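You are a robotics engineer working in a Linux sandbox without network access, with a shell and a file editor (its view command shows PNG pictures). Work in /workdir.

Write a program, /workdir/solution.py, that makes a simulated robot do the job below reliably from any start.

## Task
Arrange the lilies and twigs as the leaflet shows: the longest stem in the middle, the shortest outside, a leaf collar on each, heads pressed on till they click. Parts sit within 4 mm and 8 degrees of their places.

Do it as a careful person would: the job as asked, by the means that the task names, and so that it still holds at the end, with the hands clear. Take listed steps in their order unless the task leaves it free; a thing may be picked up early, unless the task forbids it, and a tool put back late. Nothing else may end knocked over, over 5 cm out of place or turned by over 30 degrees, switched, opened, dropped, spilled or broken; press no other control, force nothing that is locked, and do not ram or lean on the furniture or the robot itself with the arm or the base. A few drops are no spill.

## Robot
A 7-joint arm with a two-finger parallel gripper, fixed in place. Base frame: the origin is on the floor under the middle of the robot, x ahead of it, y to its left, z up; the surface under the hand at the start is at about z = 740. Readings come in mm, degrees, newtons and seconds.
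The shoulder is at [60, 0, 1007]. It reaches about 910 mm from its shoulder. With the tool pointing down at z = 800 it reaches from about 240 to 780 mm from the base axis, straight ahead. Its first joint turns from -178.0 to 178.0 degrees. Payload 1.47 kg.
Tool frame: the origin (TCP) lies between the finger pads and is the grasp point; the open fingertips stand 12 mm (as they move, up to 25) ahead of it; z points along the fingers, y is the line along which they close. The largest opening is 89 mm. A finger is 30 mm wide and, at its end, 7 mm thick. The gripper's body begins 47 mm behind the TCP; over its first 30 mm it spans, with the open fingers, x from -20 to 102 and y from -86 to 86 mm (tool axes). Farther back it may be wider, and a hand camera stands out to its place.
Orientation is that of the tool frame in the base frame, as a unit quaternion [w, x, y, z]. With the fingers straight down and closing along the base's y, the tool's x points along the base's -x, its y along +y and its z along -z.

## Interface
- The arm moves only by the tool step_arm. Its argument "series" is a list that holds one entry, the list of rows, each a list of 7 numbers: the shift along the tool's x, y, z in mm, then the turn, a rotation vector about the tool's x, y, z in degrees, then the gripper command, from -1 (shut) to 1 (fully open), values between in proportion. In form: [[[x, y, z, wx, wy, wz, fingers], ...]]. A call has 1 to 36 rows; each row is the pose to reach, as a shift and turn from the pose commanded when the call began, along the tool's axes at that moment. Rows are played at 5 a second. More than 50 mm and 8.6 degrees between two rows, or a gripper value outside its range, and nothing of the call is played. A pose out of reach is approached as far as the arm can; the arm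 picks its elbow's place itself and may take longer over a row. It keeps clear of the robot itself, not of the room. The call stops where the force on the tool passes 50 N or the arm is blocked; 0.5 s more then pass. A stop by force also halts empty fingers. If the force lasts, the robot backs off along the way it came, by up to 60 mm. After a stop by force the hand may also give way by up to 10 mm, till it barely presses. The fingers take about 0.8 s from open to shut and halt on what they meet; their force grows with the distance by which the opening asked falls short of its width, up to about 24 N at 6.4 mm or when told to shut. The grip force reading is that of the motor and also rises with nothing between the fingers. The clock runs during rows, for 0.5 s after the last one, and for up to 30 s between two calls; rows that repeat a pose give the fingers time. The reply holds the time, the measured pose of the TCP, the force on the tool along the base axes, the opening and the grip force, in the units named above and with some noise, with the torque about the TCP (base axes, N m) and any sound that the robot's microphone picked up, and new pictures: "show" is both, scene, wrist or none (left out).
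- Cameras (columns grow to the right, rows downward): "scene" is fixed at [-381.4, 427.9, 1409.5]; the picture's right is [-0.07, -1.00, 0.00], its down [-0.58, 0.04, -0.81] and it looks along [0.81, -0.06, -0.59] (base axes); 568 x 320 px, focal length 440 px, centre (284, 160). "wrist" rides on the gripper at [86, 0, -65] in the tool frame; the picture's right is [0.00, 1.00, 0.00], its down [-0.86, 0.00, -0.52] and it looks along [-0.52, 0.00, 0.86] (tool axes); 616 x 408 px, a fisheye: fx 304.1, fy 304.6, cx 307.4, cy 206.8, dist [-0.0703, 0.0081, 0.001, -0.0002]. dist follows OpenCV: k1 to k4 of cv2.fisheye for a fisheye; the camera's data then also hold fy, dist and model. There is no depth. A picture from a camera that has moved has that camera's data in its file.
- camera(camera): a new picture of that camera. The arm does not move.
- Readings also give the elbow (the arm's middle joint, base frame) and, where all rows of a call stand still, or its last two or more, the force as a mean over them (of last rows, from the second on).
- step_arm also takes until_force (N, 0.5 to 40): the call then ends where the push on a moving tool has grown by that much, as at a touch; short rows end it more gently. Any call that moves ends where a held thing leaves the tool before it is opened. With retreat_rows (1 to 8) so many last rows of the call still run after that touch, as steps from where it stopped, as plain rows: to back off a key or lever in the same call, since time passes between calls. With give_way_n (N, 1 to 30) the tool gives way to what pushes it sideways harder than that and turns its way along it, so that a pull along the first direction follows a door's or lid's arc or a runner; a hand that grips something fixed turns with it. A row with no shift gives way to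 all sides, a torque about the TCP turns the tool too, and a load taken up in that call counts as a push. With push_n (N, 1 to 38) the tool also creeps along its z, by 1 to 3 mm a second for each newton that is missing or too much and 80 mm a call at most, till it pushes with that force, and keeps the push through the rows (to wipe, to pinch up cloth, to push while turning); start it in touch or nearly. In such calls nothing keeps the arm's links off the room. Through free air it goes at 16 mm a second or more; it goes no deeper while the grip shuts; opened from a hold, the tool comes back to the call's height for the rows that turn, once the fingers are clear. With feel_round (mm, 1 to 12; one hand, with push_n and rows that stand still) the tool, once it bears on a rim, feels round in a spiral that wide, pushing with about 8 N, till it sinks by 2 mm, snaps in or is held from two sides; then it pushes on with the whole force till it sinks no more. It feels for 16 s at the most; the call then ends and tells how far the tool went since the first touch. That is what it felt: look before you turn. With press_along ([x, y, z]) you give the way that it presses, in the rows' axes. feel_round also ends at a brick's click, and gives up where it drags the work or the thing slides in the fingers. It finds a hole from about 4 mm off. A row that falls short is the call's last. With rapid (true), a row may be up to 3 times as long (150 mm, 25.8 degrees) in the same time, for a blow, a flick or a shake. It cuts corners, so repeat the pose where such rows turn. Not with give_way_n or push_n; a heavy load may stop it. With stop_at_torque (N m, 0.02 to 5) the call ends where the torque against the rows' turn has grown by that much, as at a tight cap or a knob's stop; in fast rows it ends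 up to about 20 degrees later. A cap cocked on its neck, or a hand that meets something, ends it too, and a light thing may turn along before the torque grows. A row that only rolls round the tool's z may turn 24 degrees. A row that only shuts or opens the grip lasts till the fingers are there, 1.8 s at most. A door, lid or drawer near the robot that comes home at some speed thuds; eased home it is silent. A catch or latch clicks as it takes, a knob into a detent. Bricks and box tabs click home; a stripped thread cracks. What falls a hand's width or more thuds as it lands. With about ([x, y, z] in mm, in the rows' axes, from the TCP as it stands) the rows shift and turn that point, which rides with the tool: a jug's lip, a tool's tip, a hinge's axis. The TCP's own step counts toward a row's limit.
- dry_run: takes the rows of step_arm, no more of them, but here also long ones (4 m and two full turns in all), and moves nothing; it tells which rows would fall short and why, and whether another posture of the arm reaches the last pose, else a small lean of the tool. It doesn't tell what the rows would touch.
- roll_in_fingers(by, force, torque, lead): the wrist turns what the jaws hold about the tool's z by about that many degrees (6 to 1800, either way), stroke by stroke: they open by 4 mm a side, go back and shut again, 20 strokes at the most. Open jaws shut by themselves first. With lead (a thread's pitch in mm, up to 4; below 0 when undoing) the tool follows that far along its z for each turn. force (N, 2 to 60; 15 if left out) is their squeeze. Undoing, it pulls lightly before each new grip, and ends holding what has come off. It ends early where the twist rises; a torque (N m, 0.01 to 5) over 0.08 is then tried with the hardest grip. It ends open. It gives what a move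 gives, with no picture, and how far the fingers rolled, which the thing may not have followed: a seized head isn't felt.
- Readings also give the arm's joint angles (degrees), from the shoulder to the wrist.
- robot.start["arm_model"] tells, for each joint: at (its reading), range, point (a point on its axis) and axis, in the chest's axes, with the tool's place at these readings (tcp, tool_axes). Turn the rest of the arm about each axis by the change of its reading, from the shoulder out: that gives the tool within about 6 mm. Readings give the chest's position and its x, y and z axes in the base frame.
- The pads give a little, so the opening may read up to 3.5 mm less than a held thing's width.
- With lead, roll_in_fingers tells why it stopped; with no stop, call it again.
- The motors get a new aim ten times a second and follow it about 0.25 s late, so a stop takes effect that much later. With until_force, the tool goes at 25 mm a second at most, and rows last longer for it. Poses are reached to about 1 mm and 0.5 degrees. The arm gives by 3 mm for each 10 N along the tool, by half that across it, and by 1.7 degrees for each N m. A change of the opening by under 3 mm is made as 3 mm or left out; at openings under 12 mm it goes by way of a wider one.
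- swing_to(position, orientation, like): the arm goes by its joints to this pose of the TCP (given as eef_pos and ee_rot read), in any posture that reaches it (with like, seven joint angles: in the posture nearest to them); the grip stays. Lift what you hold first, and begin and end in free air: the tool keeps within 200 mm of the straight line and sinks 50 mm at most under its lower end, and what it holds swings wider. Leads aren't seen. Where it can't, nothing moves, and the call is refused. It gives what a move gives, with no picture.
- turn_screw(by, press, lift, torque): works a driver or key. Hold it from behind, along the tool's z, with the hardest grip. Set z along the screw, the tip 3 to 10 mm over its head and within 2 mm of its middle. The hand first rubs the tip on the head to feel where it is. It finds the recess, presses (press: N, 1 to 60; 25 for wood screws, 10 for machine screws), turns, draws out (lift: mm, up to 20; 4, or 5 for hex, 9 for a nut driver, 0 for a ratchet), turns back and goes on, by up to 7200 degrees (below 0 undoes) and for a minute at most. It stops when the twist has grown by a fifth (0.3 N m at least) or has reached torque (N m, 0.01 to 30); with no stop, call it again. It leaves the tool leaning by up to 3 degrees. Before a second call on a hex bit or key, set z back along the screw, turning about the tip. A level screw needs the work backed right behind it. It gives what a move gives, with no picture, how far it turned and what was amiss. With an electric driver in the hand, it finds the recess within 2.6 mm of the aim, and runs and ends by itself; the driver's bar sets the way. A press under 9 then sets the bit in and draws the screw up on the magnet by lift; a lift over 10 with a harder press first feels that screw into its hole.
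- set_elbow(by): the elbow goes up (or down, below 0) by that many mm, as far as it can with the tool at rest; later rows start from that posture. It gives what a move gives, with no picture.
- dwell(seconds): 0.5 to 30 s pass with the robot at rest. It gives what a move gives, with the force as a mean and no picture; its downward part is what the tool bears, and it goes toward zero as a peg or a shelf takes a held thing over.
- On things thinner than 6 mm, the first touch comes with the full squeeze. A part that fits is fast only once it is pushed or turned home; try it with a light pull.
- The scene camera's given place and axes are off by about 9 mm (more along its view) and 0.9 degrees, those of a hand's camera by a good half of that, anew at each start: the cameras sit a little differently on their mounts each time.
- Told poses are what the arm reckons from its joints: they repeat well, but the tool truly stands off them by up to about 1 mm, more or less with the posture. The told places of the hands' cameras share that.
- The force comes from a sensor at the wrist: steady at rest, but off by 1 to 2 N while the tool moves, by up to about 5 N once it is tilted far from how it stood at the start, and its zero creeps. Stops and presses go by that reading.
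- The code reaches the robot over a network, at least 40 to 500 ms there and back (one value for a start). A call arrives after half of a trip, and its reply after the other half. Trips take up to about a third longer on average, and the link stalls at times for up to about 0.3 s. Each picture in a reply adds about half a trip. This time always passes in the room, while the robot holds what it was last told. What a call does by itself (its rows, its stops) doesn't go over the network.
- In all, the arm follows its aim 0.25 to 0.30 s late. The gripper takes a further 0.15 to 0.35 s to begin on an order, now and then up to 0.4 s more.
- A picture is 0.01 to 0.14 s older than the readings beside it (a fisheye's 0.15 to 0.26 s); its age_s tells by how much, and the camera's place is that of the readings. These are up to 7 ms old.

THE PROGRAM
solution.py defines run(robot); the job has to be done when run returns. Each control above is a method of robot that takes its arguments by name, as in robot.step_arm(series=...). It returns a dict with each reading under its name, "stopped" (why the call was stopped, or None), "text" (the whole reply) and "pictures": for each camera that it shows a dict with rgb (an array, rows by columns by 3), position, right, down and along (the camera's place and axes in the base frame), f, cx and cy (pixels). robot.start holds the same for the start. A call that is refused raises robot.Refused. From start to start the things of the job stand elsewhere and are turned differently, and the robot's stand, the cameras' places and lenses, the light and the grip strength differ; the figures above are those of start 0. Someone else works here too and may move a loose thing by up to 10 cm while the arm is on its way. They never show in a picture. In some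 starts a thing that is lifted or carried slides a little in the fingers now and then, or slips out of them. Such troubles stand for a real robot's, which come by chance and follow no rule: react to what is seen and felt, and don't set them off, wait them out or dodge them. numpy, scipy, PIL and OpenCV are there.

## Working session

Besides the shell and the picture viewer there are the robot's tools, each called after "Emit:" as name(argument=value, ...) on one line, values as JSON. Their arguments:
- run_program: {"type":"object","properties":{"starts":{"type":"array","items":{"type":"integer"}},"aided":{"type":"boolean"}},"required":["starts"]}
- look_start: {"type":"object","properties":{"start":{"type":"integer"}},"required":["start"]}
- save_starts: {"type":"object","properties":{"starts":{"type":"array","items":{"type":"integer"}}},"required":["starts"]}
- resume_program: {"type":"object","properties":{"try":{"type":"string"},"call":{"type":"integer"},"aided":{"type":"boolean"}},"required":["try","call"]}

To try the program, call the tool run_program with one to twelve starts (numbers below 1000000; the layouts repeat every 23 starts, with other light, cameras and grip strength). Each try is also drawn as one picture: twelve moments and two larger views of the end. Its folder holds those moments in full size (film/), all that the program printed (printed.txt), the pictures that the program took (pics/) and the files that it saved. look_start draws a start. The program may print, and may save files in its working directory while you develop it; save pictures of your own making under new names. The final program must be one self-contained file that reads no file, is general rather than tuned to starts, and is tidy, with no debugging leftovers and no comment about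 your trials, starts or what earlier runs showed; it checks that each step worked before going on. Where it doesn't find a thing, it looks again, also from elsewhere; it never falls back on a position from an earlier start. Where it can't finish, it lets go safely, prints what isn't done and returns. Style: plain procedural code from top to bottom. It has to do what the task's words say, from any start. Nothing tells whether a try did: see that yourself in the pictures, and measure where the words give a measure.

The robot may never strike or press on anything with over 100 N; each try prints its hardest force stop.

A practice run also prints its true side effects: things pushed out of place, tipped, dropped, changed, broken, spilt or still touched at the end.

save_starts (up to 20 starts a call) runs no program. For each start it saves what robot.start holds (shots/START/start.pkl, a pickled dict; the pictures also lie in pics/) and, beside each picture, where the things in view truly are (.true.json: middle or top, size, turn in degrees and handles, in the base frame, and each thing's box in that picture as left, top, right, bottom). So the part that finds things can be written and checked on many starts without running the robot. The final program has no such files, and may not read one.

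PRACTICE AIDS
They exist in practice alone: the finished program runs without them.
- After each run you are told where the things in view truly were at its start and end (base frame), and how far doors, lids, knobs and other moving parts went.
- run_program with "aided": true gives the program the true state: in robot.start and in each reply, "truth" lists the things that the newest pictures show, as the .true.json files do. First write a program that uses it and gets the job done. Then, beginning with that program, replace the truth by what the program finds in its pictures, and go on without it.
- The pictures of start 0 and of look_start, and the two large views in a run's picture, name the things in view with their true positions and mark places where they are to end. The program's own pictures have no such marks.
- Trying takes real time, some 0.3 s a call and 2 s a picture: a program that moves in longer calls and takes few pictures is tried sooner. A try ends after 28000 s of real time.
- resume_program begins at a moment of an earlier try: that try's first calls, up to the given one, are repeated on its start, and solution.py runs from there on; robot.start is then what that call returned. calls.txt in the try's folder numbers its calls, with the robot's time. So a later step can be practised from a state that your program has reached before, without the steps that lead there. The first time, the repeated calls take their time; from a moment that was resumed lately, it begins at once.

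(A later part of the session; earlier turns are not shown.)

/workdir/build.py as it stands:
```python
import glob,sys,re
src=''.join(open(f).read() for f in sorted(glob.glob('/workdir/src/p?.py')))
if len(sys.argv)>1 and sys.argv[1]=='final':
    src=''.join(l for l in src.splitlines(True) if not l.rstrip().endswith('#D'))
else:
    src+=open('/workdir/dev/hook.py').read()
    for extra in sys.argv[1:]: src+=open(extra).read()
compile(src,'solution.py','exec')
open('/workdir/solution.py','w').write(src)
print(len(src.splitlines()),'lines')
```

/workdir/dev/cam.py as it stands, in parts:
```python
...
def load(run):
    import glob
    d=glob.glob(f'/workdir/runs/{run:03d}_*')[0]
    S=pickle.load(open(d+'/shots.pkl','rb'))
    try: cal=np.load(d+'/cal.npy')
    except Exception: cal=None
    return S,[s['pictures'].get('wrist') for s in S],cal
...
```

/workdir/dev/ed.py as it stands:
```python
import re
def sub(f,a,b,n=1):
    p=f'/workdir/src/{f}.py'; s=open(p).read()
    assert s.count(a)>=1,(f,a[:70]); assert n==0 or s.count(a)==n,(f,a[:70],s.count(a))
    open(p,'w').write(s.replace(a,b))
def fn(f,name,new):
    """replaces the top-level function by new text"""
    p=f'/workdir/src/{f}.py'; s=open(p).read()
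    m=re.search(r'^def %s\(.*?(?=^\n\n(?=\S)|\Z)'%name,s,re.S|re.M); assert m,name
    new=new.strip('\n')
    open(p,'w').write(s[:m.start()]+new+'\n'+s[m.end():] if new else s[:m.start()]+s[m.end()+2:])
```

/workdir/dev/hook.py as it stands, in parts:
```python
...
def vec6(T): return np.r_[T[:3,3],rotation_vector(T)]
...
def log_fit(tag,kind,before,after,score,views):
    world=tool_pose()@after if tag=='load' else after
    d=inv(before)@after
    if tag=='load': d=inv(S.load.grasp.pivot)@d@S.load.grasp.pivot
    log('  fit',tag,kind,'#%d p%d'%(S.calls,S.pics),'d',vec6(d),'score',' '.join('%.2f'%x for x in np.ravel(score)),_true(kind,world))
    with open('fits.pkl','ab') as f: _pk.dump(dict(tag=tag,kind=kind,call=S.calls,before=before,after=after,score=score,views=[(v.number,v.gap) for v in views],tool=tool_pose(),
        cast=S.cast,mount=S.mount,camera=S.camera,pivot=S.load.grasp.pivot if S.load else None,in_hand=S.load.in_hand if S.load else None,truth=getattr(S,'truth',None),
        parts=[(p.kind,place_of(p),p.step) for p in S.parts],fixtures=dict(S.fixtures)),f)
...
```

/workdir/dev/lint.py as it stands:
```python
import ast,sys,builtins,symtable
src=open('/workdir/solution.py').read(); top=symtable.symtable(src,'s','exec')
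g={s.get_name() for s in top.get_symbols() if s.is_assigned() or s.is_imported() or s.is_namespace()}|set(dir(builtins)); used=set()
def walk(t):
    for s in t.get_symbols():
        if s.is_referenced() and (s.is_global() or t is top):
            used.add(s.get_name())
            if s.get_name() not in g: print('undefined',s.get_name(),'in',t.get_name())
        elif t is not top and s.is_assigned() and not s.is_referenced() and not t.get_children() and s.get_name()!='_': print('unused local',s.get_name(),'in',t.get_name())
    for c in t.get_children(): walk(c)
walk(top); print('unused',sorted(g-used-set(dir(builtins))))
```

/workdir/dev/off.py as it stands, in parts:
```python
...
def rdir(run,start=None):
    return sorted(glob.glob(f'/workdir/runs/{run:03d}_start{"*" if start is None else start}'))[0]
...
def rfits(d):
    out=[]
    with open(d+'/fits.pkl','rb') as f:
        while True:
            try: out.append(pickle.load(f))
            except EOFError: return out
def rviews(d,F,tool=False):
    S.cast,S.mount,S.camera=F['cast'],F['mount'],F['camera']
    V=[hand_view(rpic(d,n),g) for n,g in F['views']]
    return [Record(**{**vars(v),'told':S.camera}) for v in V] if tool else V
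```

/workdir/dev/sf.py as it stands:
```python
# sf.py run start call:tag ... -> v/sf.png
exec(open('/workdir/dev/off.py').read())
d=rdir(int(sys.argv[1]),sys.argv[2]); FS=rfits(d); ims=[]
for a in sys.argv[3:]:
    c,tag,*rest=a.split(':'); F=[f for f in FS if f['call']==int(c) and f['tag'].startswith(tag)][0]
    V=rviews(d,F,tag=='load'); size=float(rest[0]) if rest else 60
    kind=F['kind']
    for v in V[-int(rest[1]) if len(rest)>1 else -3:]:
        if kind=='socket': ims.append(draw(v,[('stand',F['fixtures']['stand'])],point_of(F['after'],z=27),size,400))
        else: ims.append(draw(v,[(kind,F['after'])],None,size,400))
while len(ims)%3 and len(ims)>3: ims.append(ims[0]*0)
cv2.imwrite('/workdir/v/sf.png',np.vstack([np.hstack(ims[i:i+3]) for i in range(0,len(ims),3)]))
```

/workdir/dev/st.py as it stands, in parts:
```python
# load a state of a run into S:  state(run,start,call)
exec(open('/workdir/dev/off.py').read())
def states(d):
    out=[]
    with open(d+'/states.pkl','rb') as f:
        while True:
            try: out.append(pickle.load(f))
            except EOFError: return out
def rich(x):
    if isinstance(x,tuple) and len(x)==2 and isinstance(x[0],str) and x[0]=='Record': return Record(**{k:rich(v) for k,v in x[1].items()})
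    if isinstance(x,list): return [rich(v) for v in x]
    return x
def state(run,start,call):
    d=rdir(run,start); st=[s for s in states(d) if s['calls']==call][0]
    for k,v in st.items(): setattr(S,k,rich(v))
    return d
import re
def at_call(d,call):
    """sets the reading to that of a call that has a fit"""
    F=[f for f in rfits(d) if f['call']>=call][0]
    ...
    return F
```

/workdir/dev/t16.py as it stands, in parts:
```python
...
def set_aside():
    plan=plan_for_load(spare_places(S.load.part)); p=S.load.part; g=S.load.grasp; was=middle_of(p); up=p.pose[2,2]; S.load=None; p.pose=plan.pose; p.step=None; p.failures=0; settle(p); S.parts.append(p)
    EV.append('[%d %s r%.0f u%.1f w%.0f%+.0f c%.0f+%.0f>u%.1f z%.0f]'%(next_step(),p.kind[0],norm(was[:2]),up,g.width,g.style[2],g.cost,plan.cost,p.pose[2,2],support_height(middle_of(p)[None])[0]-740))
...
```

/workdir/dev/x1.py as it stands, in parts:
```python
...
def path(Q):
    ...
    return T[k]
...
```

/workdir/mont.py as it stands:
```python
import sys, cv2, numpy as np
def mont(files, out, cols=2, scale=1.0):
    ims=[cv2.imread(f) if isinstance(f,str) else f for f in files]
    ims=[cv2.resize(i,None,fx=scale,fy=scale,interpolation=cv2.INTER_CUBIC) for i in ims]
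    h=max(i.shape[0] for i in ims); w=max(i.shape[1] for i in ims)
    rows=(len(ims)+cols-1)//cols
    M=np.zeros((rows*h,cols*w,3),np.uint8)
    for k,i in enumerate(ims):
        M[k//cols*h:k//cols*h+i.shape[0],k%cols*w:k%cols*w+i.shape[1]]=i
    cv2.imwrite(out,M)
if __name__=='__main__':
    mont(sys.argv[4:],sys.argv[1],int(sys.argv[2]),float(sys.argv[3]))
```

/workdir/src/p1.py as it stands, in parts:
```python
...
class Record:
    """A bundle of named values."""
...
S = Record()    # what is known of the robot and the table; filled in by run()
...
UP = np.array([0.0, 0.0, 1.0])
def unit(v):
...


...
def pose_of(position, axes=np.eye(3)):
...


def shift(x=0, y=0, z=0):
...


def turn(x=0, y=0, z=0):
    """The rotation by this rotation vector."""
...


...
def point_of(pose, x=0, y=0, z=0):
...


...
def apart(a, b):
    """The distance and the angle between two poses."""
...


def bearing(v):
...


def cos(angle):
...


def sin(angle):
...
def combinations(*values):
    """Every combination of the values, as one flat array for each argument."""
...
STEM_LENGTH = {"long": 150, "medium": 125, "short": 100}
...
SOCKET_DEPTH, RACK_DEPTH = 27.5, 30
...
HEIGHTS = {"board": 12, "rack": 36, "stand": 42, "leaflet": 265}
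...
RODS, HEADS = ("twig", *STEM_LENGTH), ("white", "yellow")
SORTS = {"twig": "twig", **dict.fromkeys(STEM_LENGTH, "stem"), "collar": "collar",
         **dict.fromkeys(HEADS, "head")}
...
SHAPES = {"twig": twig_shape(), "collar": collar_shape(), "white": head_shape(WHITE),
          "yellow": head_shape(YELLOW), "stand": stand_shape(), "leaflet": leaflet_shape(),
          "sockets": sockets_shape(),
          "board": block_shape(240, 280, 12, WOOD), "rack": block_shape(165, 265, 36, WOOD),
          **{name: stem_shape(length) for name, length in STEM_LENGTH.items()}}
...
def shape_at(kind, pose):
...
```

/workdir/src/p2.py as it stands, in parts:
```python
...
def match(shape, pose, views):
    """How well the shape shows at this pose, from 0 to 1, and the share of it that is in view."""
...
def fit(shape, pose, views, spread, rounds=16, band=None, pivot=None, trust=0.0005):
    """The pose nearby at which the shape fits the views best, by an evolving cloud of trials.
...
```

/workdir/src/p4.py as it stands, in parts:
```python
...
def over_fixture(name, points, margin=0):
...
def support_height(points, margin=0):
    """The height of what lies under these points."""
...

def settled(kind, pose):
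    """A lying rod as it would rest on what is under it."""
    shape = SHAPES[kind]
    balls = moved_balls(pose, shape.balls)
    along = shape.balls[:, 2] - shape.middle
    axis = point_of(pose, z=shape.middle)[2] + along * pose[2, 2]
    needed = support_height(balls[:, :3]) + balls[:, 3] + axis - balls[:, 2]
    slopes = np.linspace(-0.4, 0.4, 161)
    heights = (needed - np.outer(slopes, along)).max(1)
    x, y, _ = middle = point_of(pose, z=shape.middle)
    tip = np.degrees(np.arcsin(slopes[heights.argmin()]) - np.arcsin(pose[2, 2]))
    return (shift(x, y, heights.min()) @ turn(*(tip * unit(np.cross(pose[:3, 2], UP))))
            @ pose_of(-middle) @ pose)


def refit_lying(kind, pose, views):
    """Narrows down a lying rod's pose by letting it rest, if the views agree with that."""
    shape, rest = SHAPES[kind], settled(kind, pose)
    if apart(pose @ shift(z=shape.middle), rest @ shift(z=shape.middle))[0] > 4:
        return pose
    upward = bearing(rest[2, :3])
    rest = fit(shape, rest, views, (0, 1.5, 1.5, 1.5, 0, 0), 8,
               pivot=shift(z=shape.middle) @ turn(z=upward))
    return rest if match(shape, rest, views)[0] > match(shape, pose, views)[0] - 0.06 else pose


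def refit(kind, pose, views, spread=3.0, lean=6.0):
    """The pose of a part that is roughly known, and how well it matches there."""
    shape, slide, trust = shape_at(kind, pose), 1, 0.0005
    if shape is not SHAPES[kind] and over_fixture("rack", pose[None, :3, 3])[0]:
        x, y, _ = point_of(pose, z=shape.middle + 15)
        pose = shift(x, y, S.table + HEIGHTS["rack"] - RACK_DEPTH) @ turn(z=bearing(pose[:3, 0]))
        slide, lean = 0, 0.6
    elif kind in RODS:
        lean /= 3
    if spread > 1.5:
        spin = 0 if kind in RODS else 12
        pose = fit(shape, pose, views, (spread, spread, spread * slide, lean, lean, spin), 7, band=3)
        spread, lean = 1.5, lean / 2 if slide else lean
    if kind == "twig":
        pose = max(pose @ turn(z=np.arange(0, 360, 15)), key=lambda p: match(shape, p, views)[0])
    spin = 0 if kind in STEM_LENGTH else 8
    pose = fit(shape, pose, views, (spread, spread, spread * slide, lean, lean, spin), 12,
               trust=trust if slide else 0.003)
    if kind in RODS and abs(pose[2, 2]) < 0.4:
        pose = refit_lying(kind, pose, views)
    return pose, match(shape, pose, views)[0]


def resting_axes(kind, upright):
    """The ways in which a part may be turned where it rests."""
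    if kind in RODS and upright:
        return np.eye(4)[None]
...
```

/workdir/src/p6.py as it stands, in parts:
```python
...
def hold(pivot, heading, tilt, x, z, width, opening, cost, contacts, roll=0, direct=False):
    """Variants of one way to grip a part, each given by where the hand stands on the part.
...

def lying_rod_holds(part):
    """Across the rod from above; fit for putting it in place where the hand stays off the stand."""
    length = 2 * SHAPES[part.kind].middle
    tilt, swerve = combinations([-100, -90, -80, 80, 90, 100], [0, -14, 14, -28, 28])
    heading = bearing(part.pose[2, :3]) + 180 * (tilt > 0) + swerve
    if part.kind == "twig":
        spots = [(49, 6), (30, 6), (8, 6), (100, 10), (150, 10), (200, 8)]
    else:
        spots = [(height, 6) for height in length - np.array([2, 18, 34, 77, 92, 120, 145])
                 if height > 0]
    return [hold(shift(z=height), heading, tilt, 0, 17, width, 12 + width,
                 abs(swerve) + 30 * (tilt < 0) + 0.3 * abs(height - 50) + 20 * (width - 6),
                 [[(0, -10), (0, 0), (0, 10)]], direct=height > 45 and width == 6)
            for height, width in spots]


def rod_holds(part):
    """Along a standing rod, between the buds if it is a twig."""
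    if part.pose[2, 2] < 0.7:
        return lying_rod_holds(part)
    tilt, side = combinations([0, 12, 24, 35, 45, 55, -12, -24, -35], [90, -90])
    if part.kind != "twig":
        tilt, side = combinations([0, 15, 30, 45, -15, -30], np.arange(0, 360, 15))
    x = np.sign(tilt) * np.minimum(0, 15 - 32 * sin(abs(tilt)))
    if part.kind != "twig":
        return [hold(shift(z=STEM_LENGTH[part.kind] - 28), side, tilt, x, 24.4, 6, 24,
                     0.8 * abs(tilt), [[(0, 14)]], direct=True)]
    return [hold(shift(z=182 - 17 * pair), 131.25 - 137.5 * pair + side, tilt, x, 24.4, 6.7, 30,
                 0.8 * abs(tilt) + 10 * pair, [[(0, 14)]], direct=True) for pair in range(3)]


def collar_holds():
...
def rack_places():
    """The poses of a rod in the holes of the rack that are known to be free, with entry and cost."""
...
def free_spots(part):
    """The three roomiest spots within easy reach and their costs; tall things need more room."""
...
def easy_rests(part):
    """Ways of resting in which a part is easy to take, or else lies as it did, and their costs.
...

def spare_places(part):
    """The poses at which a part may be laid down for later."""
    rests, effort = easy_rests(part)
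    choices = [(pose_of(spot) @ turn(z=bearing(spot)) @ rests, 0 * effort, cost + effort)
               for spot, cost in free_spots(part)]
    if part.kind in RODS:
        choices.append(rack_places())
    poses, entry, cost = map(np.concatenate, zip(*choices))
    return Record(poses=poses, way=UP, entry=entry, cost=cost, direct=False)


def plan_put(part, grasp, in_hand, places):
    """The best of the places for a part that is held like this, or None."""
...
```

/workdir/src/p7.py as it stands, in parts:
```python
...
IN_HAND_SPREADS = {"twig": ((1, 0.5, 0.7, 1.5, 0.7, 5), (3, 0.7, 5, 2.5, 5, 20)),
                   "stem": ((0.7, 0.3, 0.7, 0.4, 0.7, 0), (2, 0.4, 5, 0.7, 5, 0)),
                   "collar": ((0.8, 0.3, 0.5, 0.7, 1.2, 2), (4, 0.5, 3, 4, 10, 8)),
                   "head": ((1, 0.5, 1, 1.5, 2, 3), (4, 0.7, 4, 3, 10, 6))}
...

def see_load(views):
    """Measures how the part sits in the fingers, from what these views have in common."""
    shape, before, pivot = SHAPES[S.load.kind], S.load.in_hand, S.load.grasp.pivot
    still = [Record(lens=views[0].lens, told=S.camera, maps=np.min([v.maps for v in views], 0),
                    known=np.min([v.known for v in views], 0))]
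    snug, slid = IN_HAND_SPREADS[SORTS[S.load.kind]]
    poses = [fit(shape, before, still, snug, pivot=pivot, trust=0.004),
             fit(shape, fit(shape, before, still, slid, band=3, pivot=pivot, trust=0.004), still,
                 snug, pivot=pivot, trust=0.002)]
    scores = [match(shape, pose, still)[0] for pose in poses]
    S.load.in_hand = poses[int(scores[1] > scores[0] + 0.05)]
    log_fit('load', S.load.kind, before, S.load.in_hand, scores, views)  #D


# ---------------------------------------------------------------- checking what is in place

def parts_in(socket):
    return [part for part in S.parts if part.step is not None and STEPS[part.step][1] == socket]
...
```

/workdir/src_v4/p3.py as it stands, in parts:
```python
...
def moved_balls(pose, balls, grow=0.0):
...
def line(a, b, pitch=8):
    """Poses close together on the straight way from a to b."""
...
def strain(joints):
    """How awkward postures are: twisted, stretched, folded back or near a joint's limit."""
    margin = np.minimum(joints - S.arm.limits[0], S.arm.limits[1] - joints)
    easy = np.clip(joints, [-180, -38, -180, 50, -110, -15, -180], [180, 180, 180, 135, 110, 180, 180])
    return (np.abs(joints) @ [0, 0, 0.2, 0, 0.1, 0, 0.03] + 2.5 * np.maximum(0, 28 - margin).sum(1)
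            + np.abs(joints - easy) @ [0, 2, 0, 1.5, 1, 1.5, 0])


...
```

View /workdir/v/sf.png

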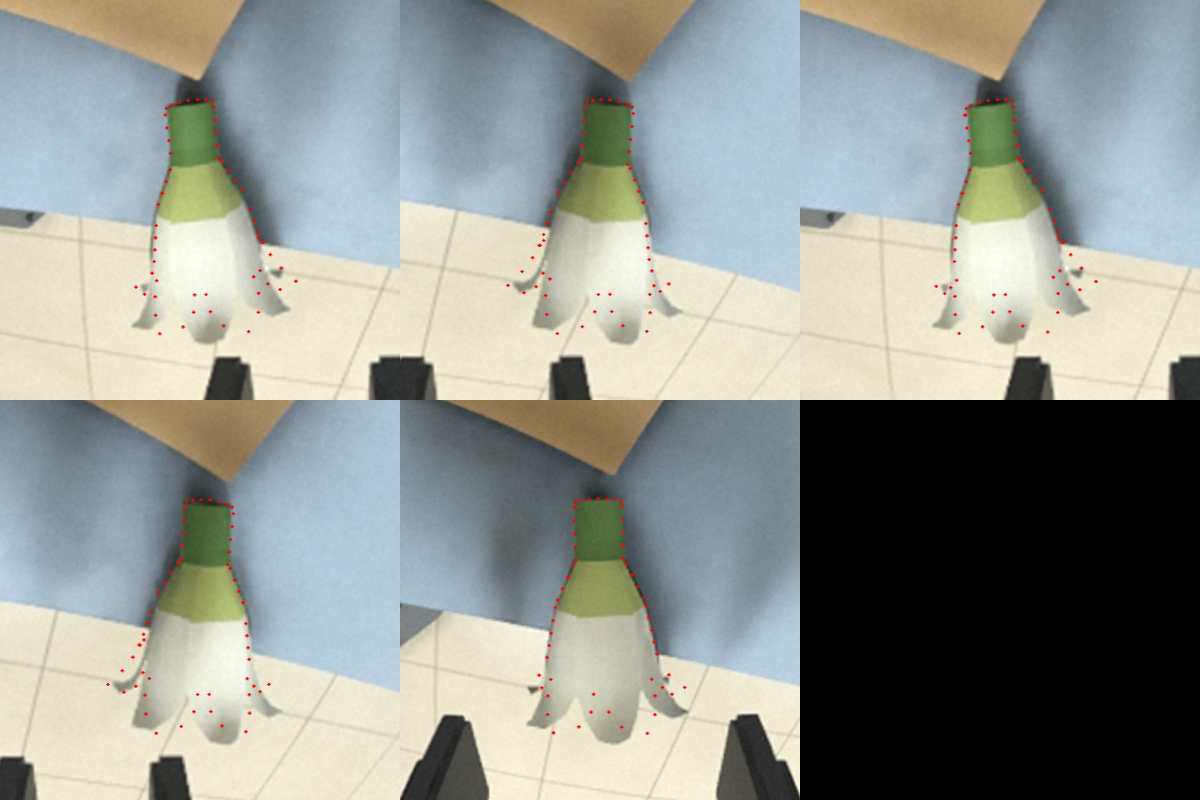

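```bash
cd /workdir && cp -r src src_v5 && python - <<'E'
exec(open('/workdir/dev/ed.py').read())
fn('p4','settled','''def settled(kind, pose):
    """A lying rod or head as it would rest on what is under it; a head rests on two petals."""
    shape = SHAPES[kind]
    if kind in HEADS:
        pose = pose @ turn(z=bearing(pose[2, :3]) % 60 - 30)
    balls = moved_balls(pose, shape.balls)
    along = shape.balls[:, 2] - shape.middle
    axis = point_of(pose, z=shape.middle)[2] + along * pose[2, 2]
    needed = support_height(balls[:, :3]) + balls[:, 3] + axis - balls[:, 2]
    slopes = np.linspace(-0.4, 0.4, 161)
    heights = (needed - np.outer(slopes, along)).max(1)
    x, y, _ = middle = point_of(pose, z=shape.middle)
    tip = np.degrees(np.arcsin(slopes[heights.argmin()]) - np.arcsin(pose[2, 2]))
    return (shift(x, y, heights.min()) @ turn(*(tip * unit(np.cross(pose[:3, 2], UP))))
            @ pose_of(-middle) @ pose)
''')
fn('p4','refit_lying','''def refit_lying(kind, pose, views):
    """Narrows down a lying part's pose by letting it rest, if the views agree with that."""
    shape, rest = SHAPES[kind], settled(kind, pose)
    middle = point_of(rest, z=shape.middle)
    if norm(middle - point_of(pose, z=shape.middle)) > (7 if kind in HEADS else 4):
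        return pose
    level = inv(rest) @ pose_of(middle) @ turn(z=bearing(rest[:3, 2])) @ turn(y=90)
    rest = fit(shape, rest, views, (0, 1.5, 1.5, 3 if kind in HEADS else 1.5, 0, 0), 8, pivot=level)
    return rest if match(shape, rest, views)[0] > match(shape, pose, views)[0] - 0.06 else pose
''')
sub('p4','''    if kind in RODS and abs(pose[2, 2]) < 0.4:
''','''    if kind != "collar" and abs(pose[2, 2]) < 0.4:
''')
E
cat > dev/t19.py <<'E'
exec(open('/workdir/dev/off.py').read())
from multiprocessing import Pool
def job(d):
    out=[]
    for F in rfits(d):
        kind=F['kind']
        if F['tag']!='part' or kind not in HEADS or not F.get('truth') or abs(F['after'][2,2])>0.5: continue
        S.fixtures=F['fixtures']; S.table=740
        try: V=rviews(d,F)
        except Exception as e: continue
        T=[t for t in F['truth'] if kind in t['name']]
        if not T: continue
        def err(P):
            p=point_of(P,z=31.5); t=min(T,key=lambda t:norm(p-t['centre']))
            return np.r_[p-t['centre'],np.degrees(np.arccos(P[2,2])),t['tilt'],bearing(P[2,:3])%60-30,match(SHAPES[kind],P,V)[0]]
        shape=SHAPES[kind]; rest=settled(kind,F['after']); middle=point_of(rest,z=30)
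        level = inv(rest) @ pose_of(middle) @ turn(z=bearing(rest[:3, 2])) @ turn(y=90)
        rest = fit(shape, rest, V, (0, 1.5, 1.5, 3, 0, 0), 8, pivot=level)
        out.append((os.path.basename(d),F['call'],kind,err(F['after']),err(rest)))
    return out
ds=[d for d in sorted(glob.glob('/workdir/runs/02[3-7]_start*')) if os.path.exists(d+'/fits.pkl')]
with Pool(3) as p: R=sum(p.map(job,ds),[])
for r in R[::3]: print(*r)
a,b=[np.array([r[k] for r in R]) for k in (3,4)]
print(len(R),a.mean(0),a.std(0),'\n',b.mean(0),b.std(0)); print(np.sort(a[:,-1]-b[:,-1])[::5])
E
nproc; time python dev/t19.py
```

```text
2
023_start31 421 white [-0.24 -0.8  -0.14 74.2  74.    2.83  0.8 ] [-0.35 -0.86  0.1  71.64 74.    0.    0.74]
023_start31 458 white [-0.57  0.18 -0.3  74.36 73.   -0.6   0.74] [-0.61  0.13  0.1  71.64 73.   -0.    0.75]
023_start31 486 white [-403.6   226.95 -138.9    73.55   12.      2.38    0.75] [-403.62  227.36 -139.98   71.94   12.      0.      0.73]
023_start31 516 yellow [ 0.33  1.06 -0.59 64.81 62.    2.47  0.83] [ 0.46  1.26  3.05 66.42 62.    0.    0.73]
023_start41 30 white [-0.51  0.56  0.73 72.98 73.   -2.38  0.76] [-0.7   0.08 -0.04 71.94 73.    0.    0.75]
024_start36 413 white [-0.33  0.88  0.9  72.97 73.   -1.85  0.77] [-0.22  0.11 -1.04 71.94 73.    0.    0.72]
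024_start36 448 white [ 0.42 -0.3   1.63 73.14 73.   -1.36  0.7 ] [ 0.41 -0.42 -0.03 71.94 73.    0.    0.7 ]
024_start36 499 yellow [-0.13 -0.04  0.86 77.97 77.   19.11  0.71] [ 2.5  -1.19  1.25 73.74 77.    0.    0.39]
024_start36 526 yellow [-0.94 -0.49  0.02 74.59 73.   -2.38  0.78] [-0.67 -0.37  0.1  71.64 73.    0.    0.71]
025_start26 418 white [-376.82  -20.01  -15.02   73.12   81.      1.11    0.82] [-377.12  -20.2   -16.03   71.94   81.      0.      0.79]
025_start26 487 white [-0.27  0.35  0.14 80.73 81.    3.41  0.75] [ 2.78 -0.06 -3.64 71.03 81.    0.    0.58]
025_start26 538 yellow [-89.8  -37.81   5.43  84.68  73.    -1.04   0.74] [-89.92 -37.81   6.8   83.4   73.     0.     0.71]
025_start26 577 yellow [ 1.95  1.15 -0.91 73.11 73.   -0.79  0.72] [ 1.4   0.73 -0.03 71.94 73.    0.    0.69]
025_start26 634 white [ 0.41  0.88  0.36 73.47 74.    1.54  0.83] [ 0.61  0.88  0.01 71.94 74.    0.    0.82]
025_start26 659 white [ 0.93 -0.36  1.49 72.78 74.    2.5   0.76] [ 0.72  0.01 -0.04 71.94 74.    0.    0.72]
025_start31 449 white [ 230.79 -314.98    0.24   74.08   73.      2.25    0.79] [ 230.68 -314.88    0.08   71.94   73.      0.      0.76]
025_start31 466 white [-0.03  0.82  0.29 74.33 73.    0.67  0.72] [-0.02  0.91  0.1  71.64 73.   -0.    0.71]
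025_start31 511 yellow [ 0.68  1.15 -0.81 64.81 63.    3.97  0.8 ] [ 0.63  1.55  3.05 66.42 63.    0.    0.68]
025_start31 572 white [ 393.78 -460.44 -139.89   74.1    13.      0.39    0.8 ] [ 393.49 -460.63 -139.92   71.94   13.     -0.      0.75]
025_start41 31 white [-0.4   0.84  0.94 73.27 73.   -2.39  0.77] [-0.7   0.27 -0.01 71.94 73.    0.    0.76]
025_start41 546 white [ 363.86 -148.89 -127.34   73.95   12.      0.38    0.8 ] [ 364.01 -148.68 -127.93   71.94   12.     -0.      0.79]
025_start41 630 yellow [  88.62 -163.74   12.26   74.67   73.      2.98    0.8 ] [  88.86 -163.54   12.1    71.64   73.      0.      0.73]
025_start41 672 yellow [-0.55 -0.89  0.39 75.48 73.    1.26  0.61] [-0.45 -0.79  0.1  71.64 73.    0.    0.55]
025_start41 689 yellow [-0.26 -1.19  0.11 72.62 73.    4.56  0.52] [-0.25 -1.23 -0.04 71.94 73.    0.    0.5 ]
025_start41 712 yellow [ 4.69 -5.11  0.7  75.02 73.    0.52  0.46] [ 4.51 -5.12  0.1  71.64 73.    0.    0.44]
025_start41 729 yellow [-0.69 -1.22 -0.36 73.19 73.   -0.04  0.77] [-0.51 -1.09 -0.02 71.94 73.    0.    0.75]
025_start41 755 yellow [ 0.62 -1.71 -0.2  74.69 73.    3.52  0.81] [ 0.49 -1.22 -1.9  71.64 73.    0.    0.72]
025_start48 33 yellow [ 0.55 -1.4  -0.43 74.66 73.    1.4   0.76] [ 1.21 -1.57  0.1  71.64 73.    0.    0.67]
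026_start44 36 white [ 2.67 -2.44  2.07 72.3  72.   -5.74  0.7 ] [-1.52 -4.86 -0.04 71.94 72.    0.    0.53]
026_start44 58 white [ 1.67 -2.81  0.31 74.36 73.    0.85  0.67] [ 3.33 -3.85  0.1  71.64 73.    0.    0.69]
026_start44 456 white [146.88 205.85   0.41  73.14  73.     0.61   0.76] [146.9  206.08  -0.03  71.94  73.     0.     0.76]
026_start44 480 white [ 274.81 -336.51    1.71   73.48   73.      2.68    0.81] [ 275.09 -336.67    0.01   71.94   73.      0.      0.75]
026_start44 528 white [ 278.11 -338.06    1.83   73.87   73.      1.67    0.74] [ 278.1  -338.16    0.06   71.94   73.      0.      0.66]
026_start44 620 white [ 0.55  0.6   1.72 74.37 73.    1.19  0.73] [ 1.76  0.66  0.1  71.64 73.    0.    0.67]
026_start64 27 white [-0.37  1.68 -0.53 73.3  73.   -4.17  0.72] [-0.23  1.73 -0.01 71.94 73.    0.    0.74]
026_start64 480 white [ 0.42  0.34  0.84 73.57 73.   -1.99  0.76] [ 0.49  0.54  0.02 71.94 73.    0.    0.73]
026_start64 536 yellow [  88.99 -162.93   12.89   74.95   73.      2.06    0.8 ] [  89.32 -162.77   12.1    71.64   73.      0.      0.72]
026_start64 567 yellow [-0.59 -0.25 -0.59 75.31 73.    2.99  0.79] [-0.34  0.    0.1  71.64 73.    0.    0.7 ]
026_start71 31 yellow [-0.26  0.16 -1.77 75.1  73.    1.43  0.78] [ 1.05 -0.26  0.1  71.64 73.    0.    0.66]
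026_start71 469 white [-233.58  129.89   12.04   74.73   73.      2.39    0.84] [-233.62  129.78   12.1    71.64   73.      0.      0.78]
026_start71 544 yellow [-0.8  -0.27 -1.02 75.6  73.    1.66  0.81] [-1.04  0.1   0.1  71.64 73.    0.    0.72]
026_start71 566 yellow [-0.13  0.34 -0.51 75.9  73.    3.04  0.79] [-0.29  0.4   0.13 71.64 73.   -0.    0.71]
026_start71 661 white [-1.23  2.1   1.46 75.39 73.    1.39  0.72] [ 0.13  1.41  0.1  71.64 73.   -0.    0.65]
026_start71 688 white [-0.   -0.44  0.65 72.95 74.   -2.08  0.74] [ 0.03 -0.32 -0.04 71.94 74.    0.    0.73]
026_start72 442 white [-0.88  0.1  -0.82 80.91 81.    3.56  0.8 ] [ 1.85 -0.19 -3.64 71.03 81.   -0.    0.61]
026_start72 469 white [ 0.23 -1.    1.3  72.79 74.    3.39  0.77] [ 0.08 -0.65 -0.04 71.94 74.   -0.    0.74]
026_start72 531 yellow [ 0.08  0.59  0.03 73.93 73.   -1.45  0.78] [ 0.13  0.49  0.06 71.94 73.    0.    0.76]
026_start72 561 yellow [ 0.29 -1.31  0.06 75.21 73.   -2.43  0.8 ] [ 0.32 -1.42  0.1  71.64 73.    0.    0.73]
026_start72 598 white [-0.38  0.13 -0.76 73.85 74.    0.92  0.84] [-1.1   0.06  0.05 71.94 74.    0.    0.8 ]
026_start72 625 white [ 0.42 -1.51  0.72 73.07 74.    3.43  0.76] [ 0.12 -1.2  -0.04 71.94 74.    0.    0.73]
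027_start29 425 white [-0.02 -1.92  0.76 73.85 74.    3.16  0.78] [-0.12 -1.54  0.05 71.94 74.   -0.    0.76]
027_start29 461 white [ 325.44 -444.04 -128.61   73.85   13.      2.9     0.79] [ 325.47 -443.95 -127.95   71.94   13.      0.      0.75]
027_start33 404 white [ 0.42  0.96 -0.58 74.02 73.    0.69  0.78] [ 0.46  1.02 -0.93 71.94 73.    0.    0.76]
027_start33 507 white [  36.47 -155.94 -137.5    73.9    12.     -0.49    0.75] [  36.11 -156.88 -139.94   71.94   12.      0.      0.7 ]
027_start38 412 white [  84.54 -182.29 -142.59   74.81   12.      0.64    0.78] [  85.35 -182.73 -139.9    71.64   12.     -0.      0.67]
027_start38 444 yellow [-1.03  1.13 -0.31 67.16 67.   -7.07  0.76] [-1.23  1.06 -0.45 68.28 67.    0.    0.7 ]
027_start38 505 white [-0.25 -0.6  -0.6  83.54 83.   -7.89  0.79] [-0.49 -0.74 -0.2  83.4  83.    0.    0.7 ]
027_start39 413 white [102.99 207.    13.96  73.81  78.     3.82   0.77] [103.22 207.02  13.05  71.94  78.    -0.     0.73]
027_start39 445 white [157.32 406.19   2.18  73.25  78.    -1.28   0.7 ] [157.28 406.2    0.98  71.94  78.    -0.     0.7 ]
027_start42 418 white [ 137.2  -385.6     4.74   62.64   73.      2.18    0.78] [ 137.46 -385.37    7.65   66.42   73.     -0.      0.72]
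027_start42 451 white [-0.13 -1.75  1.58 74.21 73.    2.05  0.79] [ 0.12 -1.21  0.1  71.64 73.    0.    0.75]
027_start42 555 white [-150.4  -370.52 -139.37   73.71   13.      2.19    0.82] [-150.29 -370.58 -139.96   71.94   13.      0.      0.78]
185 [ 31.02 -40.65 -16.55  74.57  66.     1.26   0.75] [122.8  146.49  47.46   4.08  20.74   4.62   0.08] 
 [ 31.16 -40.71 -16.72  72.26  66.    -0.     0.7 ] [122.75 146.54  47.28   2.97  20.74   0.     0.09]
[-0.05 -0.02 -0.01  0.    0.    0.01  0.01  0.01  0.01  0.02  0.02  0.02  0.02  0.02  0.03  0.03  0.03  0.04  0.04  0.04  0.05  0.05  0.06  0.06  0.07  0.07  0.07  0.07
  0.07  0.08  0.08  0.09  0.1   0.11  0.14  0.17  0.19]
real	0m30.252s
user	0m56.111s
sys	0m3.235s
```

```bash
cd /workdir && cat > dev/t20.py <<'E'
exec(open('/workdir/dev/off.py').read())
d=rdir(int(sys.argv[1]),sys.argv[2])
for F in rfits(d):
    kind=F['kind']
    if F['tag']!='part' or F['call'] not in map(int,sys.argv[3:]): continue
    S.fixtures=F['fixtures']; S.table=740
    V=rviews(d,F); shape=SHAPES[kind]
    T=[t for t in F['truth'] if kind in t['name']]
    c={'twig':106.5,'collar':15.3,'white':31.5,'yellow':31.5}.get(kind) or STEM_LENGTH[kind]/2
    def err(P):
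        p=point_of(P,z=c); t=min(T,key=lambda t:norm(p-t['centre']))
        b=moved_balls(P,shape.balls)
        return np.r_[p-t['centre'],np.degrees(np.arccos(P[2,2])),t['tilt'],bearing(P[2,:3])%60-30,match(shape,P,V)[0],(b[:,2]-b[:,3]-support_height(b[:,:3])).min()]
    print('before',err(F['before'])); print('after',err(F['after']))
    if kind in HEADS:
        print('rest',err(refit_lying(kind,F['after'],V)),err(settled(kind,F['after'])))
        r=settled(kind,F['after']); print('refit',err(fit(shape,r,V,(1.5,1.5,1,2,2,4),12)))
    else:
        for dz in (-33,-16.5,0,16.5,33):
            P,s=refit(kind,F['after']@shift(z=dz),V,1.5,3); print(dz,err(P))
E
python dev/t20.py 27 39 557 560; python dev/t20.py 27 40 138 141; python dev/sf.py 27 40 138:part:130:2 141:part:130:1 150:load:160:2
```

```text
before [  1.01   0.42  -2.58  78.67  78.    26.67   0.44 -11.05]
after [  0.16  -0.88  -4.35  88.01  78.    -1.12   0.5  -14.79]
rest [ 0.95  0.86  1.49 70.73 78.    0.    0.48  0.  ] [ 0.2  -0.8   1.49 70.73 78.    0.    0.42  0.  ]
refit [ 0.63 -0.38 -1.46 78.74 78.    0.58  0.52 -6.54]
before [  0.16  -0.88  -4.35  88.01  78.    -1.12   0.5  -14.79]
after [  0.29  -0.66  -4.05  88.26  78.    -1.81   0.51 -14.79]
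rest [ 1.03  0.56  1.49 70.73 78.    0.    0.5   0.  ] [ 0.33 -0.59  1.49 70.73 78.    0.    0.44  0.  ]
refit [ 0.8   0.06 -0.51 76.23 78.   -0.01  0.51 -3.96]
before [  9.95 -12.01  -1.64  84.52  82.    -7.21   0.29   0.12]
after [  9.61 -11.29  -0.88  83.25  82.    12.87   0.38   2.14]
-33 [ 31.89 -34.85  -4.1   83.52  82.    24.41   0.32   2.4 ]
-16.5 [ 18.15 -23.75  -3.48  82.03  82.    26.61   0.36   1.61]
0 [  9.66 -11.31  -1.07  82.99  82.    12.61   0.37   2.17]
16.5 [ -0.37   0.37  -2.65  82.17  82.   -18.81   0.43  -1.04]
33 [-9.78 13.39  2.06 82.87 82.   18.24  0.37  1.04]
before [  9.61 -11.29  -0.88  83.25  82.    12.87   0.41   2.14]
after [ 10.16 -11.36  -1.74  83.06  82.     1.54   0.42   1.28]
-33 [ 29.36 -35.55  -6.2   81.31  82.    25.31   0.38   3.26]
-16.5 [ 16.29 -19.58  -9.28  74.04  82.   -28.24   0.45   0.02]
0 [  9.85 -10.99  -1.21  82.99  82.    13.16   0.44   2.05]
16.5 [ -0.6    1.29  -1.35  82.08  82.   -23.42   0.5    0.33]
33 [-9.99 13.06  1.23 82.64 82.   18.52  0.43  0.27]
```

View /workdir/v/sf.png

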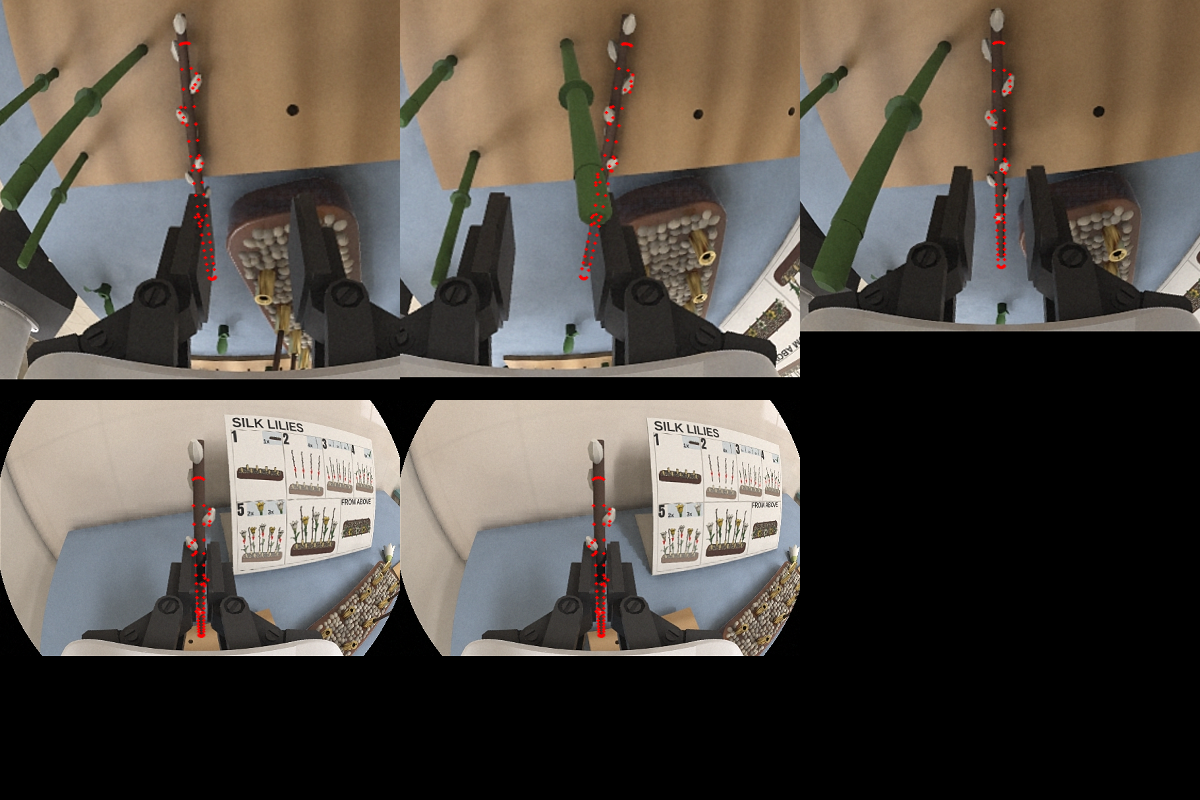

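```bash
cd /workdir && grep -H "blocked\|near the robot" runs/0*/replies.txt | cut -c1-250 | head -20; python - <<'E'
import glob,re,numpy as np
Q=[]
for f in glob.glob('/workdir/runs/02*/replies.txt'):
    for l in open(f):
        m=re.findall(r'\[([^\]]*)\]',l)
        try: Q.append(np.array(m[2].split(),float))
        except: pass
Q=np.array([q for q in Q if len(q)==7]); print(len(Q),Q.min(0),Q.max(0))
k=(Q[:,0]>100); print(k.sum()); 
import collections
print(sorted(collections.Counter((int(q[0]//5*5),int(q[1]//10*10)) for q in Q[k]).items()))
E
```

```text
runs/023_start41/replies.txt:321 849.4 [238.2, 405.7, 772.2] [-0.1, 1.0, 0.3] 14.8 28.0 [ 15.  35.  53. 121. -31.  55.  29.] stopped in row 13: the arm was blocked (forearm on something outside); the commanded pose is now the measured one []
runs/026_start72/replies.txt:563 1426.0 [-41.2, 560.7, 778.6] [0.0, 0.3, 0.6] 67.6 0.0 [115.  28. -20. 128. -38.  -6.  46.] stopped in row 13: the arm was blocked (arm near the robot's body); the commanded pose is now the measured one []
runs/027_start40/replies.txt:155 432.5 [124.1, 760.2, 924.0] [-0.7, -0.1, 1.3] 22.1 0.0 [108.  52. -14.  75. -87.  56. 126.] stopped in row 11: the arm was blocked (arm near the robot's body); the commanded pose is now the measured one []
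13279 [-143.  -76. -139.   16. -167.  -80. -176.] [175.  96. 156. 170. 105. 159. 175.]
195
[((100, -70), 3), ((100, -20), 1), ((100, 10), 5), ((100, 20), 9), ((100, 30), 10), ((100, 40), 5), ((105, -70), 3), ((105, -20), 2), ((105, -10), 1), ((105, 0), 2), ((105, 10), 4), ((105, 20), 21), ((105, 30), 24), ((105, 40), 18), ((105, 50), 10), ((105, 60), 4), ((105, 70), 3), ((110, -80), 1), ((110, -70), 1), ((110, 10), 7), ((110, 20), 14), ((110, 30), 5), ((110, 40), 3), ((110, 80), 2), ((115, 10), 3), ((115, 20), 5), ((120, -20), 1), ((120, 10), 1), ((120, 20), 1), ((120, 30), 1), ((125, 10), 1), ((125, 30), 1), ((130, -10), 1), ((130, 20), 2), ((135, 20), 1), ((140, 10), 1), ((140, 20), 4), ((145, 20), 5), ((150, 0), 2), ((150, 20), 2), ((165, 30), 1), ((170, 30), 2), ((175, 40), 2)]
```

```bash
cd /workdir && python - <<'E'
exec(open('/workdir/dev/ed.py').read())
fn('p4','refit_lying','''def refit_lying(kind, pose, views):
    """Fits a lying rod or head again from how it would rest, if the views agree with that."""
    shape, rest = SHAPES[kind], settled(kind, pose)
    if kind in HEADS:
        rest, slack = fit(shape, rest, views, (1.5, 1.5, 1, 2, 2, 4), 12), 0.015
    elif apart(pose @ shift(z=shape.middle), rest @ shift(z=shape.middle))[0] < 4:
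        level = shift(z=shape.middle) @ turn(z=bearing(rest[2, :3]))
        rest, slack = fit(shape, rest, views, (0, 1.5, 1.5, 1.5, 0, 0), 8, pivot=level), 0.06
    else:
        return pose
    return rest if match(shape, rest, views)[0] > match(shape, pose, views)[0] - slack else pose
''')
fn('p4','refit','''def refit(kind, pose, views, spread=3.0, lean=6.0):
    """The pose of a part that is roughly known, and how well it matches there.

    A lying twig looks much the same when shifted by one bud, so those shifts are tried too."""
    shape, slide, lying = shape_at(kind, pose), 1, abs(pose[2, 2]) < 0.4
    if shape is not SHAPES[kind] and over_fixture("rack", pose[None, :3, 3])[0]:
        x, y, _ = point_of(pose, z=shape.middle + 15)
        pose = shift(x, y, S.table + HEIGHTS["rack"] - RACK_DEPTH) @ turn(z=bearing(pose[:3, 0]))
        slide, lean = 0, 0.6
    elif kind in RODS:
        lean /= 3
    if spread > 1.5:
        spin = 0 if kind in RODS else 12
        pose = fit(shape, pose, views, (spread, spread, spread * slide, lean, lean, spin), 7, band=3)
        spread, lean = 1.5, lean / 2 if slide else lean
    spreads = (spread, spread, spread * slide, lean, lean, 0 if kind in STEM_LENGTH else 8)
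    results = []
    for pose in pose @ shift(z=[0, -16.7, 16.7] if kind == "twig" and lying else [0]):
        if kind == "twig":
            pose = max(pose @ turn(z=np.arange(0, 360, 15)), key=lambda p: match(shape, p, views)[0])
        pose = fit(shape, pose, views, spreads, 12, trust=0.0005 if slide else 0.003)
        if lying and kind != "collar":
            pose = refit_lying(kind, pose, views)
        results.append((pose, match(shape, pose, views)[0]))
    return max(results, key=lambda result: result[1])
''')
fn('p6','rod_holds','''def rod_holds(part):
    """Along a standing rod, between the buds if it is a twig; best not with the camera in line."""
    if part.pose[2, 2] < 0.7:
        return lying_rod_holds(part)
    tilt, side = combinations([0, 12, 24, 35, 45, 66, 78, -12, -24, -35], [90, -90])
    if part.kind != "twig":
        tilt, side = combinations([0, 12, 24, 40, 66, -15, -30], np.arange(0, 360, 15))
    x = np.sign(tilt) * np.minimum(0, 15 - 32 * sin(abs(tilt)))
    cost = 0.8 * abs(tilt) + 70 * (abs(tilt - 45) < 15)
    if part.kind != "twig":
        return [hold(shift(z=STEM_LENGTH[part.kind] - 28), side, tilt, x, 24.4, 6, 24, cost,
                     [[(0, 14)]], direct=True)]
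    return [hold(shift(z=182 - 17 * pair), 131.25 - 137.5 * pair + side, tilt, x, 24.4, 6.7, 30,
                 cost + 10 * pair, [[(0, 14)]], direct=True) for pair in range(3)]
''')
fn('p7','see_load','''def see_load(views):
    """Measures how the part sits in the fingers, from what these views have in common.

    A rod that is seen end on cannot be measured."""
    shape, before, pivot = SHAPES[S.load.kind], S.load.in_hand, S.load.grasp.pivot
    if S.load.kind in RODS and unit((inv(before @ pivot) @ S.camera)[:3, 3])[2] > cos(15):
        return
    still = [Record(lens=views[0].lens, told=S.camera, maps=np.min([v.maps for v in views], 0),
                    known=np.min([v.known for v in views], 0))]
    snug, slid = IN_HAND_SPREADS[SORTS[S.load.kind]]
    poses = [fit(shape, before, still, snug, pivot=pivot, trust=0.004),
             fit(shape, fit(shape, before, still, slid, band=3, pivot=pivot, trust=0.004), still,
                 snug, pivot=pivot, trust=0.002)]
    scores = [match(shape, pose, still)[0] for pose in poses]
    S.load.in_hand = poses[int(scores[1] > scores[0] + 0.05)]
    log_fit('load', S.load.kind, before, S.load.in_hand, scores, views)  #D
''')
fn('p6','spare_places','''def spare_places(part):
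    """The poses at which a part may be laid down for later, if need be from a little height."""
    rests, effort = easy_rests(part)
    choices = [(shift(z=drop) @ pose_of(spot) @ turn(z=bearing(spot)) @ rests, 0 * effort,
                cost + effort + 25 * drop) for spot, cost in free_spots(part) for drop in (0, 6, 15)]
    if part.kind in RODS and not (S.load and S.load.failures > 4):
        choices.append(rack_places())
    poses, entry, cost = map(np.concatenate, zip(*choices))
    return Record(poses=poses, way=UP, entry=entry, cost=cost, direct=False)
''')
sub('p3','''    easy = np.clip(joints, [-180, -38, -180, 50, -110, -15, -180], [180, 180, 180, 135, 110, 180, 180])
''','''    easy = np.clip(joints, [-97, -38, -180, 50, -110, -15, -180], [97, 180, 180, 135, 110, 180, 180])
''')
sub('p3','[0, 2, 0, 1.5, 1, 1.5, 0]','[1, 2, 0, 1.5, 1, 1.5, 0]')
E
cat > dev/t21.py <<'E'
exec(open('/workdir/dev/st.py').read())
d=state(27,39,571)
S.reading=S.reading
print(vec6(S.load.in_hand),vec6(S.load.grasp.in_hand),S.load.grasp.style,S.load.grasp.width)
pl=spare_places(S.load.part); t=time.time()
p=plan_put(S.load,S.load.grasp,S.load.in_hand,pl); print(p and (vec6(p.pose),p.cost,p.pose[:3,2]),time.time()-t)
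E
python dev/t21.py; python dev/t20.py 27 40 138 141; cat dev/t16.py | head -70
```

```text
[ 61.34   0.44  10.2   -1.29 -95.48   1.28] [ 61.5   -0.    12.    23.51 -87.75 -23.51] (np.float64(61.5), 56, np.int64(-90), np.int64(0), 0) 56
(array([-42.  , 629.93, 761.  ,  40.4 ,  75.68, -97.53]), np.float64(189.90618933544943), array([ 0.06, -0.96,  0.28])) 0.14696788787841797
before [  9.95 -12.01  -1.64  84.52  82.    -7.21   0.29   0.12]
after [  9.61 -11.29  -0.88  83.25  82.    12.87   0.38   2.14]
-33 [ 17.55 -22.37  -3.38  80.45  82.   -26.83   0.38   2.12]
-16.5 [  9.68 -11.38  -1.15  83.04  82.    10.58   0.36   2.01]
0 [ -0.37   0.37  -2.63  82.2   82.   -18.9    0.43  -1.03]
16.5 [ -0.37   0.37  -2.65  82.17  82.   -18.81   0.43  -1.04]
33 [ -0.37   0.36  -2.61  82.21  82.   -19.15   0.43  -1.02]
before [  9.61 -11.29  -0.88  83.25  82.    12.87   0.41   2.14]
after [ 10.16 -11.36  -1.74  83.06  82.     1.54   0.42   1.28]
-33 [ 16.18 -18.89  -8.35  73.74  82.   -15.81   0.44   0.24]
-16.5 [ 16.18 -19.37  -8.95  74.04  82.   -28.21   0.45   0.35]
0 [ -0.6    1.3   -1.37  82.07  82.   -23.28   0.5    0.31]
16.5 [ -0.6    1.29  -1.35  82.08  82.   -23.42   0.5    0.33]
33 [ -0.58   1.28  -1.38  82.09  82.   -23.44   0.5    0.29]
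# logical simulation of the whole job with ideal perception and action:  t16.py LAYOUT[:dx,dy] ...
exec(open('/workdir/dev/t6.py').read().split("if __name__")[0])
EV=[]
def take(part,grasp,places):
    S.parts.remove(part); part.tried.append(grasp.style); S.load=Record(kind=part.kind,part=part,grasp=grasp,in_hand=grasp.in_hand,failures=0)
def settle(p):
    if p.kind in RODS:
        if p.pose[2,2]<.9: p.pose=settled(p.kind,p.pose)
        return
    if p.kind=='collar' and p.pose[2,2]>.9: p.pose=pose_of(p.pose[:3,3])@turn(z=bearing(p.pose[:3,0]))
    b=moved_balls(p.pose,SHAPES[p.kind].balls); h=(b[:,2]-b[:,3]-support_height(b[:,:3],-3)).min()
    p.pose=shift(z=-h-(1 if p.kind=='collar' and p.pose[2,2]>.9 else 0.5))@p.pose
def set_aside():
    plan=plan_for_load(spare_places(S.load.part)); p=S.load.part; g=S.load.grasp; was=middle_of(p); up=p.pose[2,2]; S.load=None; p.pose=plan.pose; p.step=None; p.failures=0; settle(p); S.parts.append(p)
    EV.append('[%d %s r%.0f u%.1f w%.0f%+.0f c%.0f+%.0f>u%.1f z%.0f]'%(next_step(),p.kind[0],norm(was[:2]),up,g.width,g.style[2],g.cost,plan.cost,p.pose[2,2],support_height(middle_of(p)[None])[0]-740))
def put(step):
    plan=plan_for_load(places_for(step)); p=S.load.part; g=S.load.grasp; S.load=None
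    spin=bearing((inv(nominal_pose(step))@plan.pose)[:3,0]); p.pose=inv(S.fixtures['stand'])@nominal_pose(step)@turn(z=spin); p.step=step; p.failures=0; S.parts.append(p)
    if g.cost+plan.cost>130: EV.append('%d%s%+.0f/%.0f:%.0f+%.0f'%(step,p.kind[0],g.style[2],g.style[3],g.cost,plan.cost))
def straighten(c):
    c.failures+=1; tw=misfit(c)[1]; pl=plan_nudge(c,-tw); EV.append('(nudge %.0f %s)'%(tw,'ok' if pl else 'NONE'))
    if pl: c.pose=c.pose@turn(z=-tw)
def search_last_seen(): pass
def inspect(): pass
def lose(p): pass
def simulate():
    S.last_seen=[]; tries=np.zeros(20,int)
    while tries[step:=next_step()]<6:
        tries[step]+=1
        try:
            if advance(step): return True
        except Trouble as t: EV.append('!%d %s'%(step,t)); tries[step]+=2
    return False
if __name__=='__main__':
  for a in sys.argv[1:]:
    s,*m=a.split(':'); fake(int(s)); EV.clear(); t=time.time(); S.load=None
    if m: S.fixtures['stand']=shift(*map(float,m[0].split(',')))@S.fixtures['stand']
    ok=simulate(); print(a,'OK' if ok else 'FAIL',' '.join(EV),'t%.0f'%(time.time()-t),flush=True)
```

```bash
cd /workdir && python - <<'E'
exec(open('/workdir/dev/ed.py').read())
sub('p6','''    tilt, swerve = combinations([-100, -90, -80, 80, 90, 100], [0, -14, 14, -28, 28])
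''','''    tilt, swerve = combinations([-120, -100, -90, -80, -62, 62, 80, 90, 100, 120],
                                [0, -14, 14, -28, 28])
''')
sub('p6','''                 abs(swerve) + 30 * (tilt < 0) + 0.3 * abs(height - 50) + 20 * (width - 6),
                 [[(0, -10), (0, 0), (0, 10)]], direct=height > 45 and width == 6)
''','''                 cost + 0.3 * abs(height - 50) + 20 * (width - 6), [[(0, -10), (0, 0), (0, 10)]],
                 direct=height > 45 and width == 6)
''')
sub('p6','''    heading = bearing(part.pose[2, :3]) + 180 * (tilt > 0) + swerve
''','''    heading = bearing(part.pose[2, :3]) + 180 * (tilt > 0) + swerve
    cost = abs(swerve) + 30 * (tilt < 0) + 60 * (abs(abs(tilt) - 90) > 15)
''')
E
(python dev/t16.py 17 0 & python dev/t16.py 16 5; wait); python build.py && python dev/lint.py | grep -v "unused local"
```

```text
16 OK [0 c r493 u1.0 w84-15 c77+28>u1.0 z0] [17 y r697 u0.1 w56-90 c54+33>u0.3 z0] t58
17 OK 16y-75/0:36+102 [18 w r713 u0.3 w56-75 c40+15>u0.3 z0] t64
0 OK [0 w r422 u0.3 w50+45 c57+34>u0.3 z0] [0 c r688 u1.0 w14+0 c19+51>u1.0 z0] [18 w r832 u0.3 w56-105 c65+30>u0.3 z0] t79
5 OK 9c+15/-8:39+108 [17 y r715 u0.1 w56-90 c57+32>u0.3 z0] t116
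2503 lines
unused ['DEFAULTS', 'log_grasps', 'run', 'stem_shape']
```

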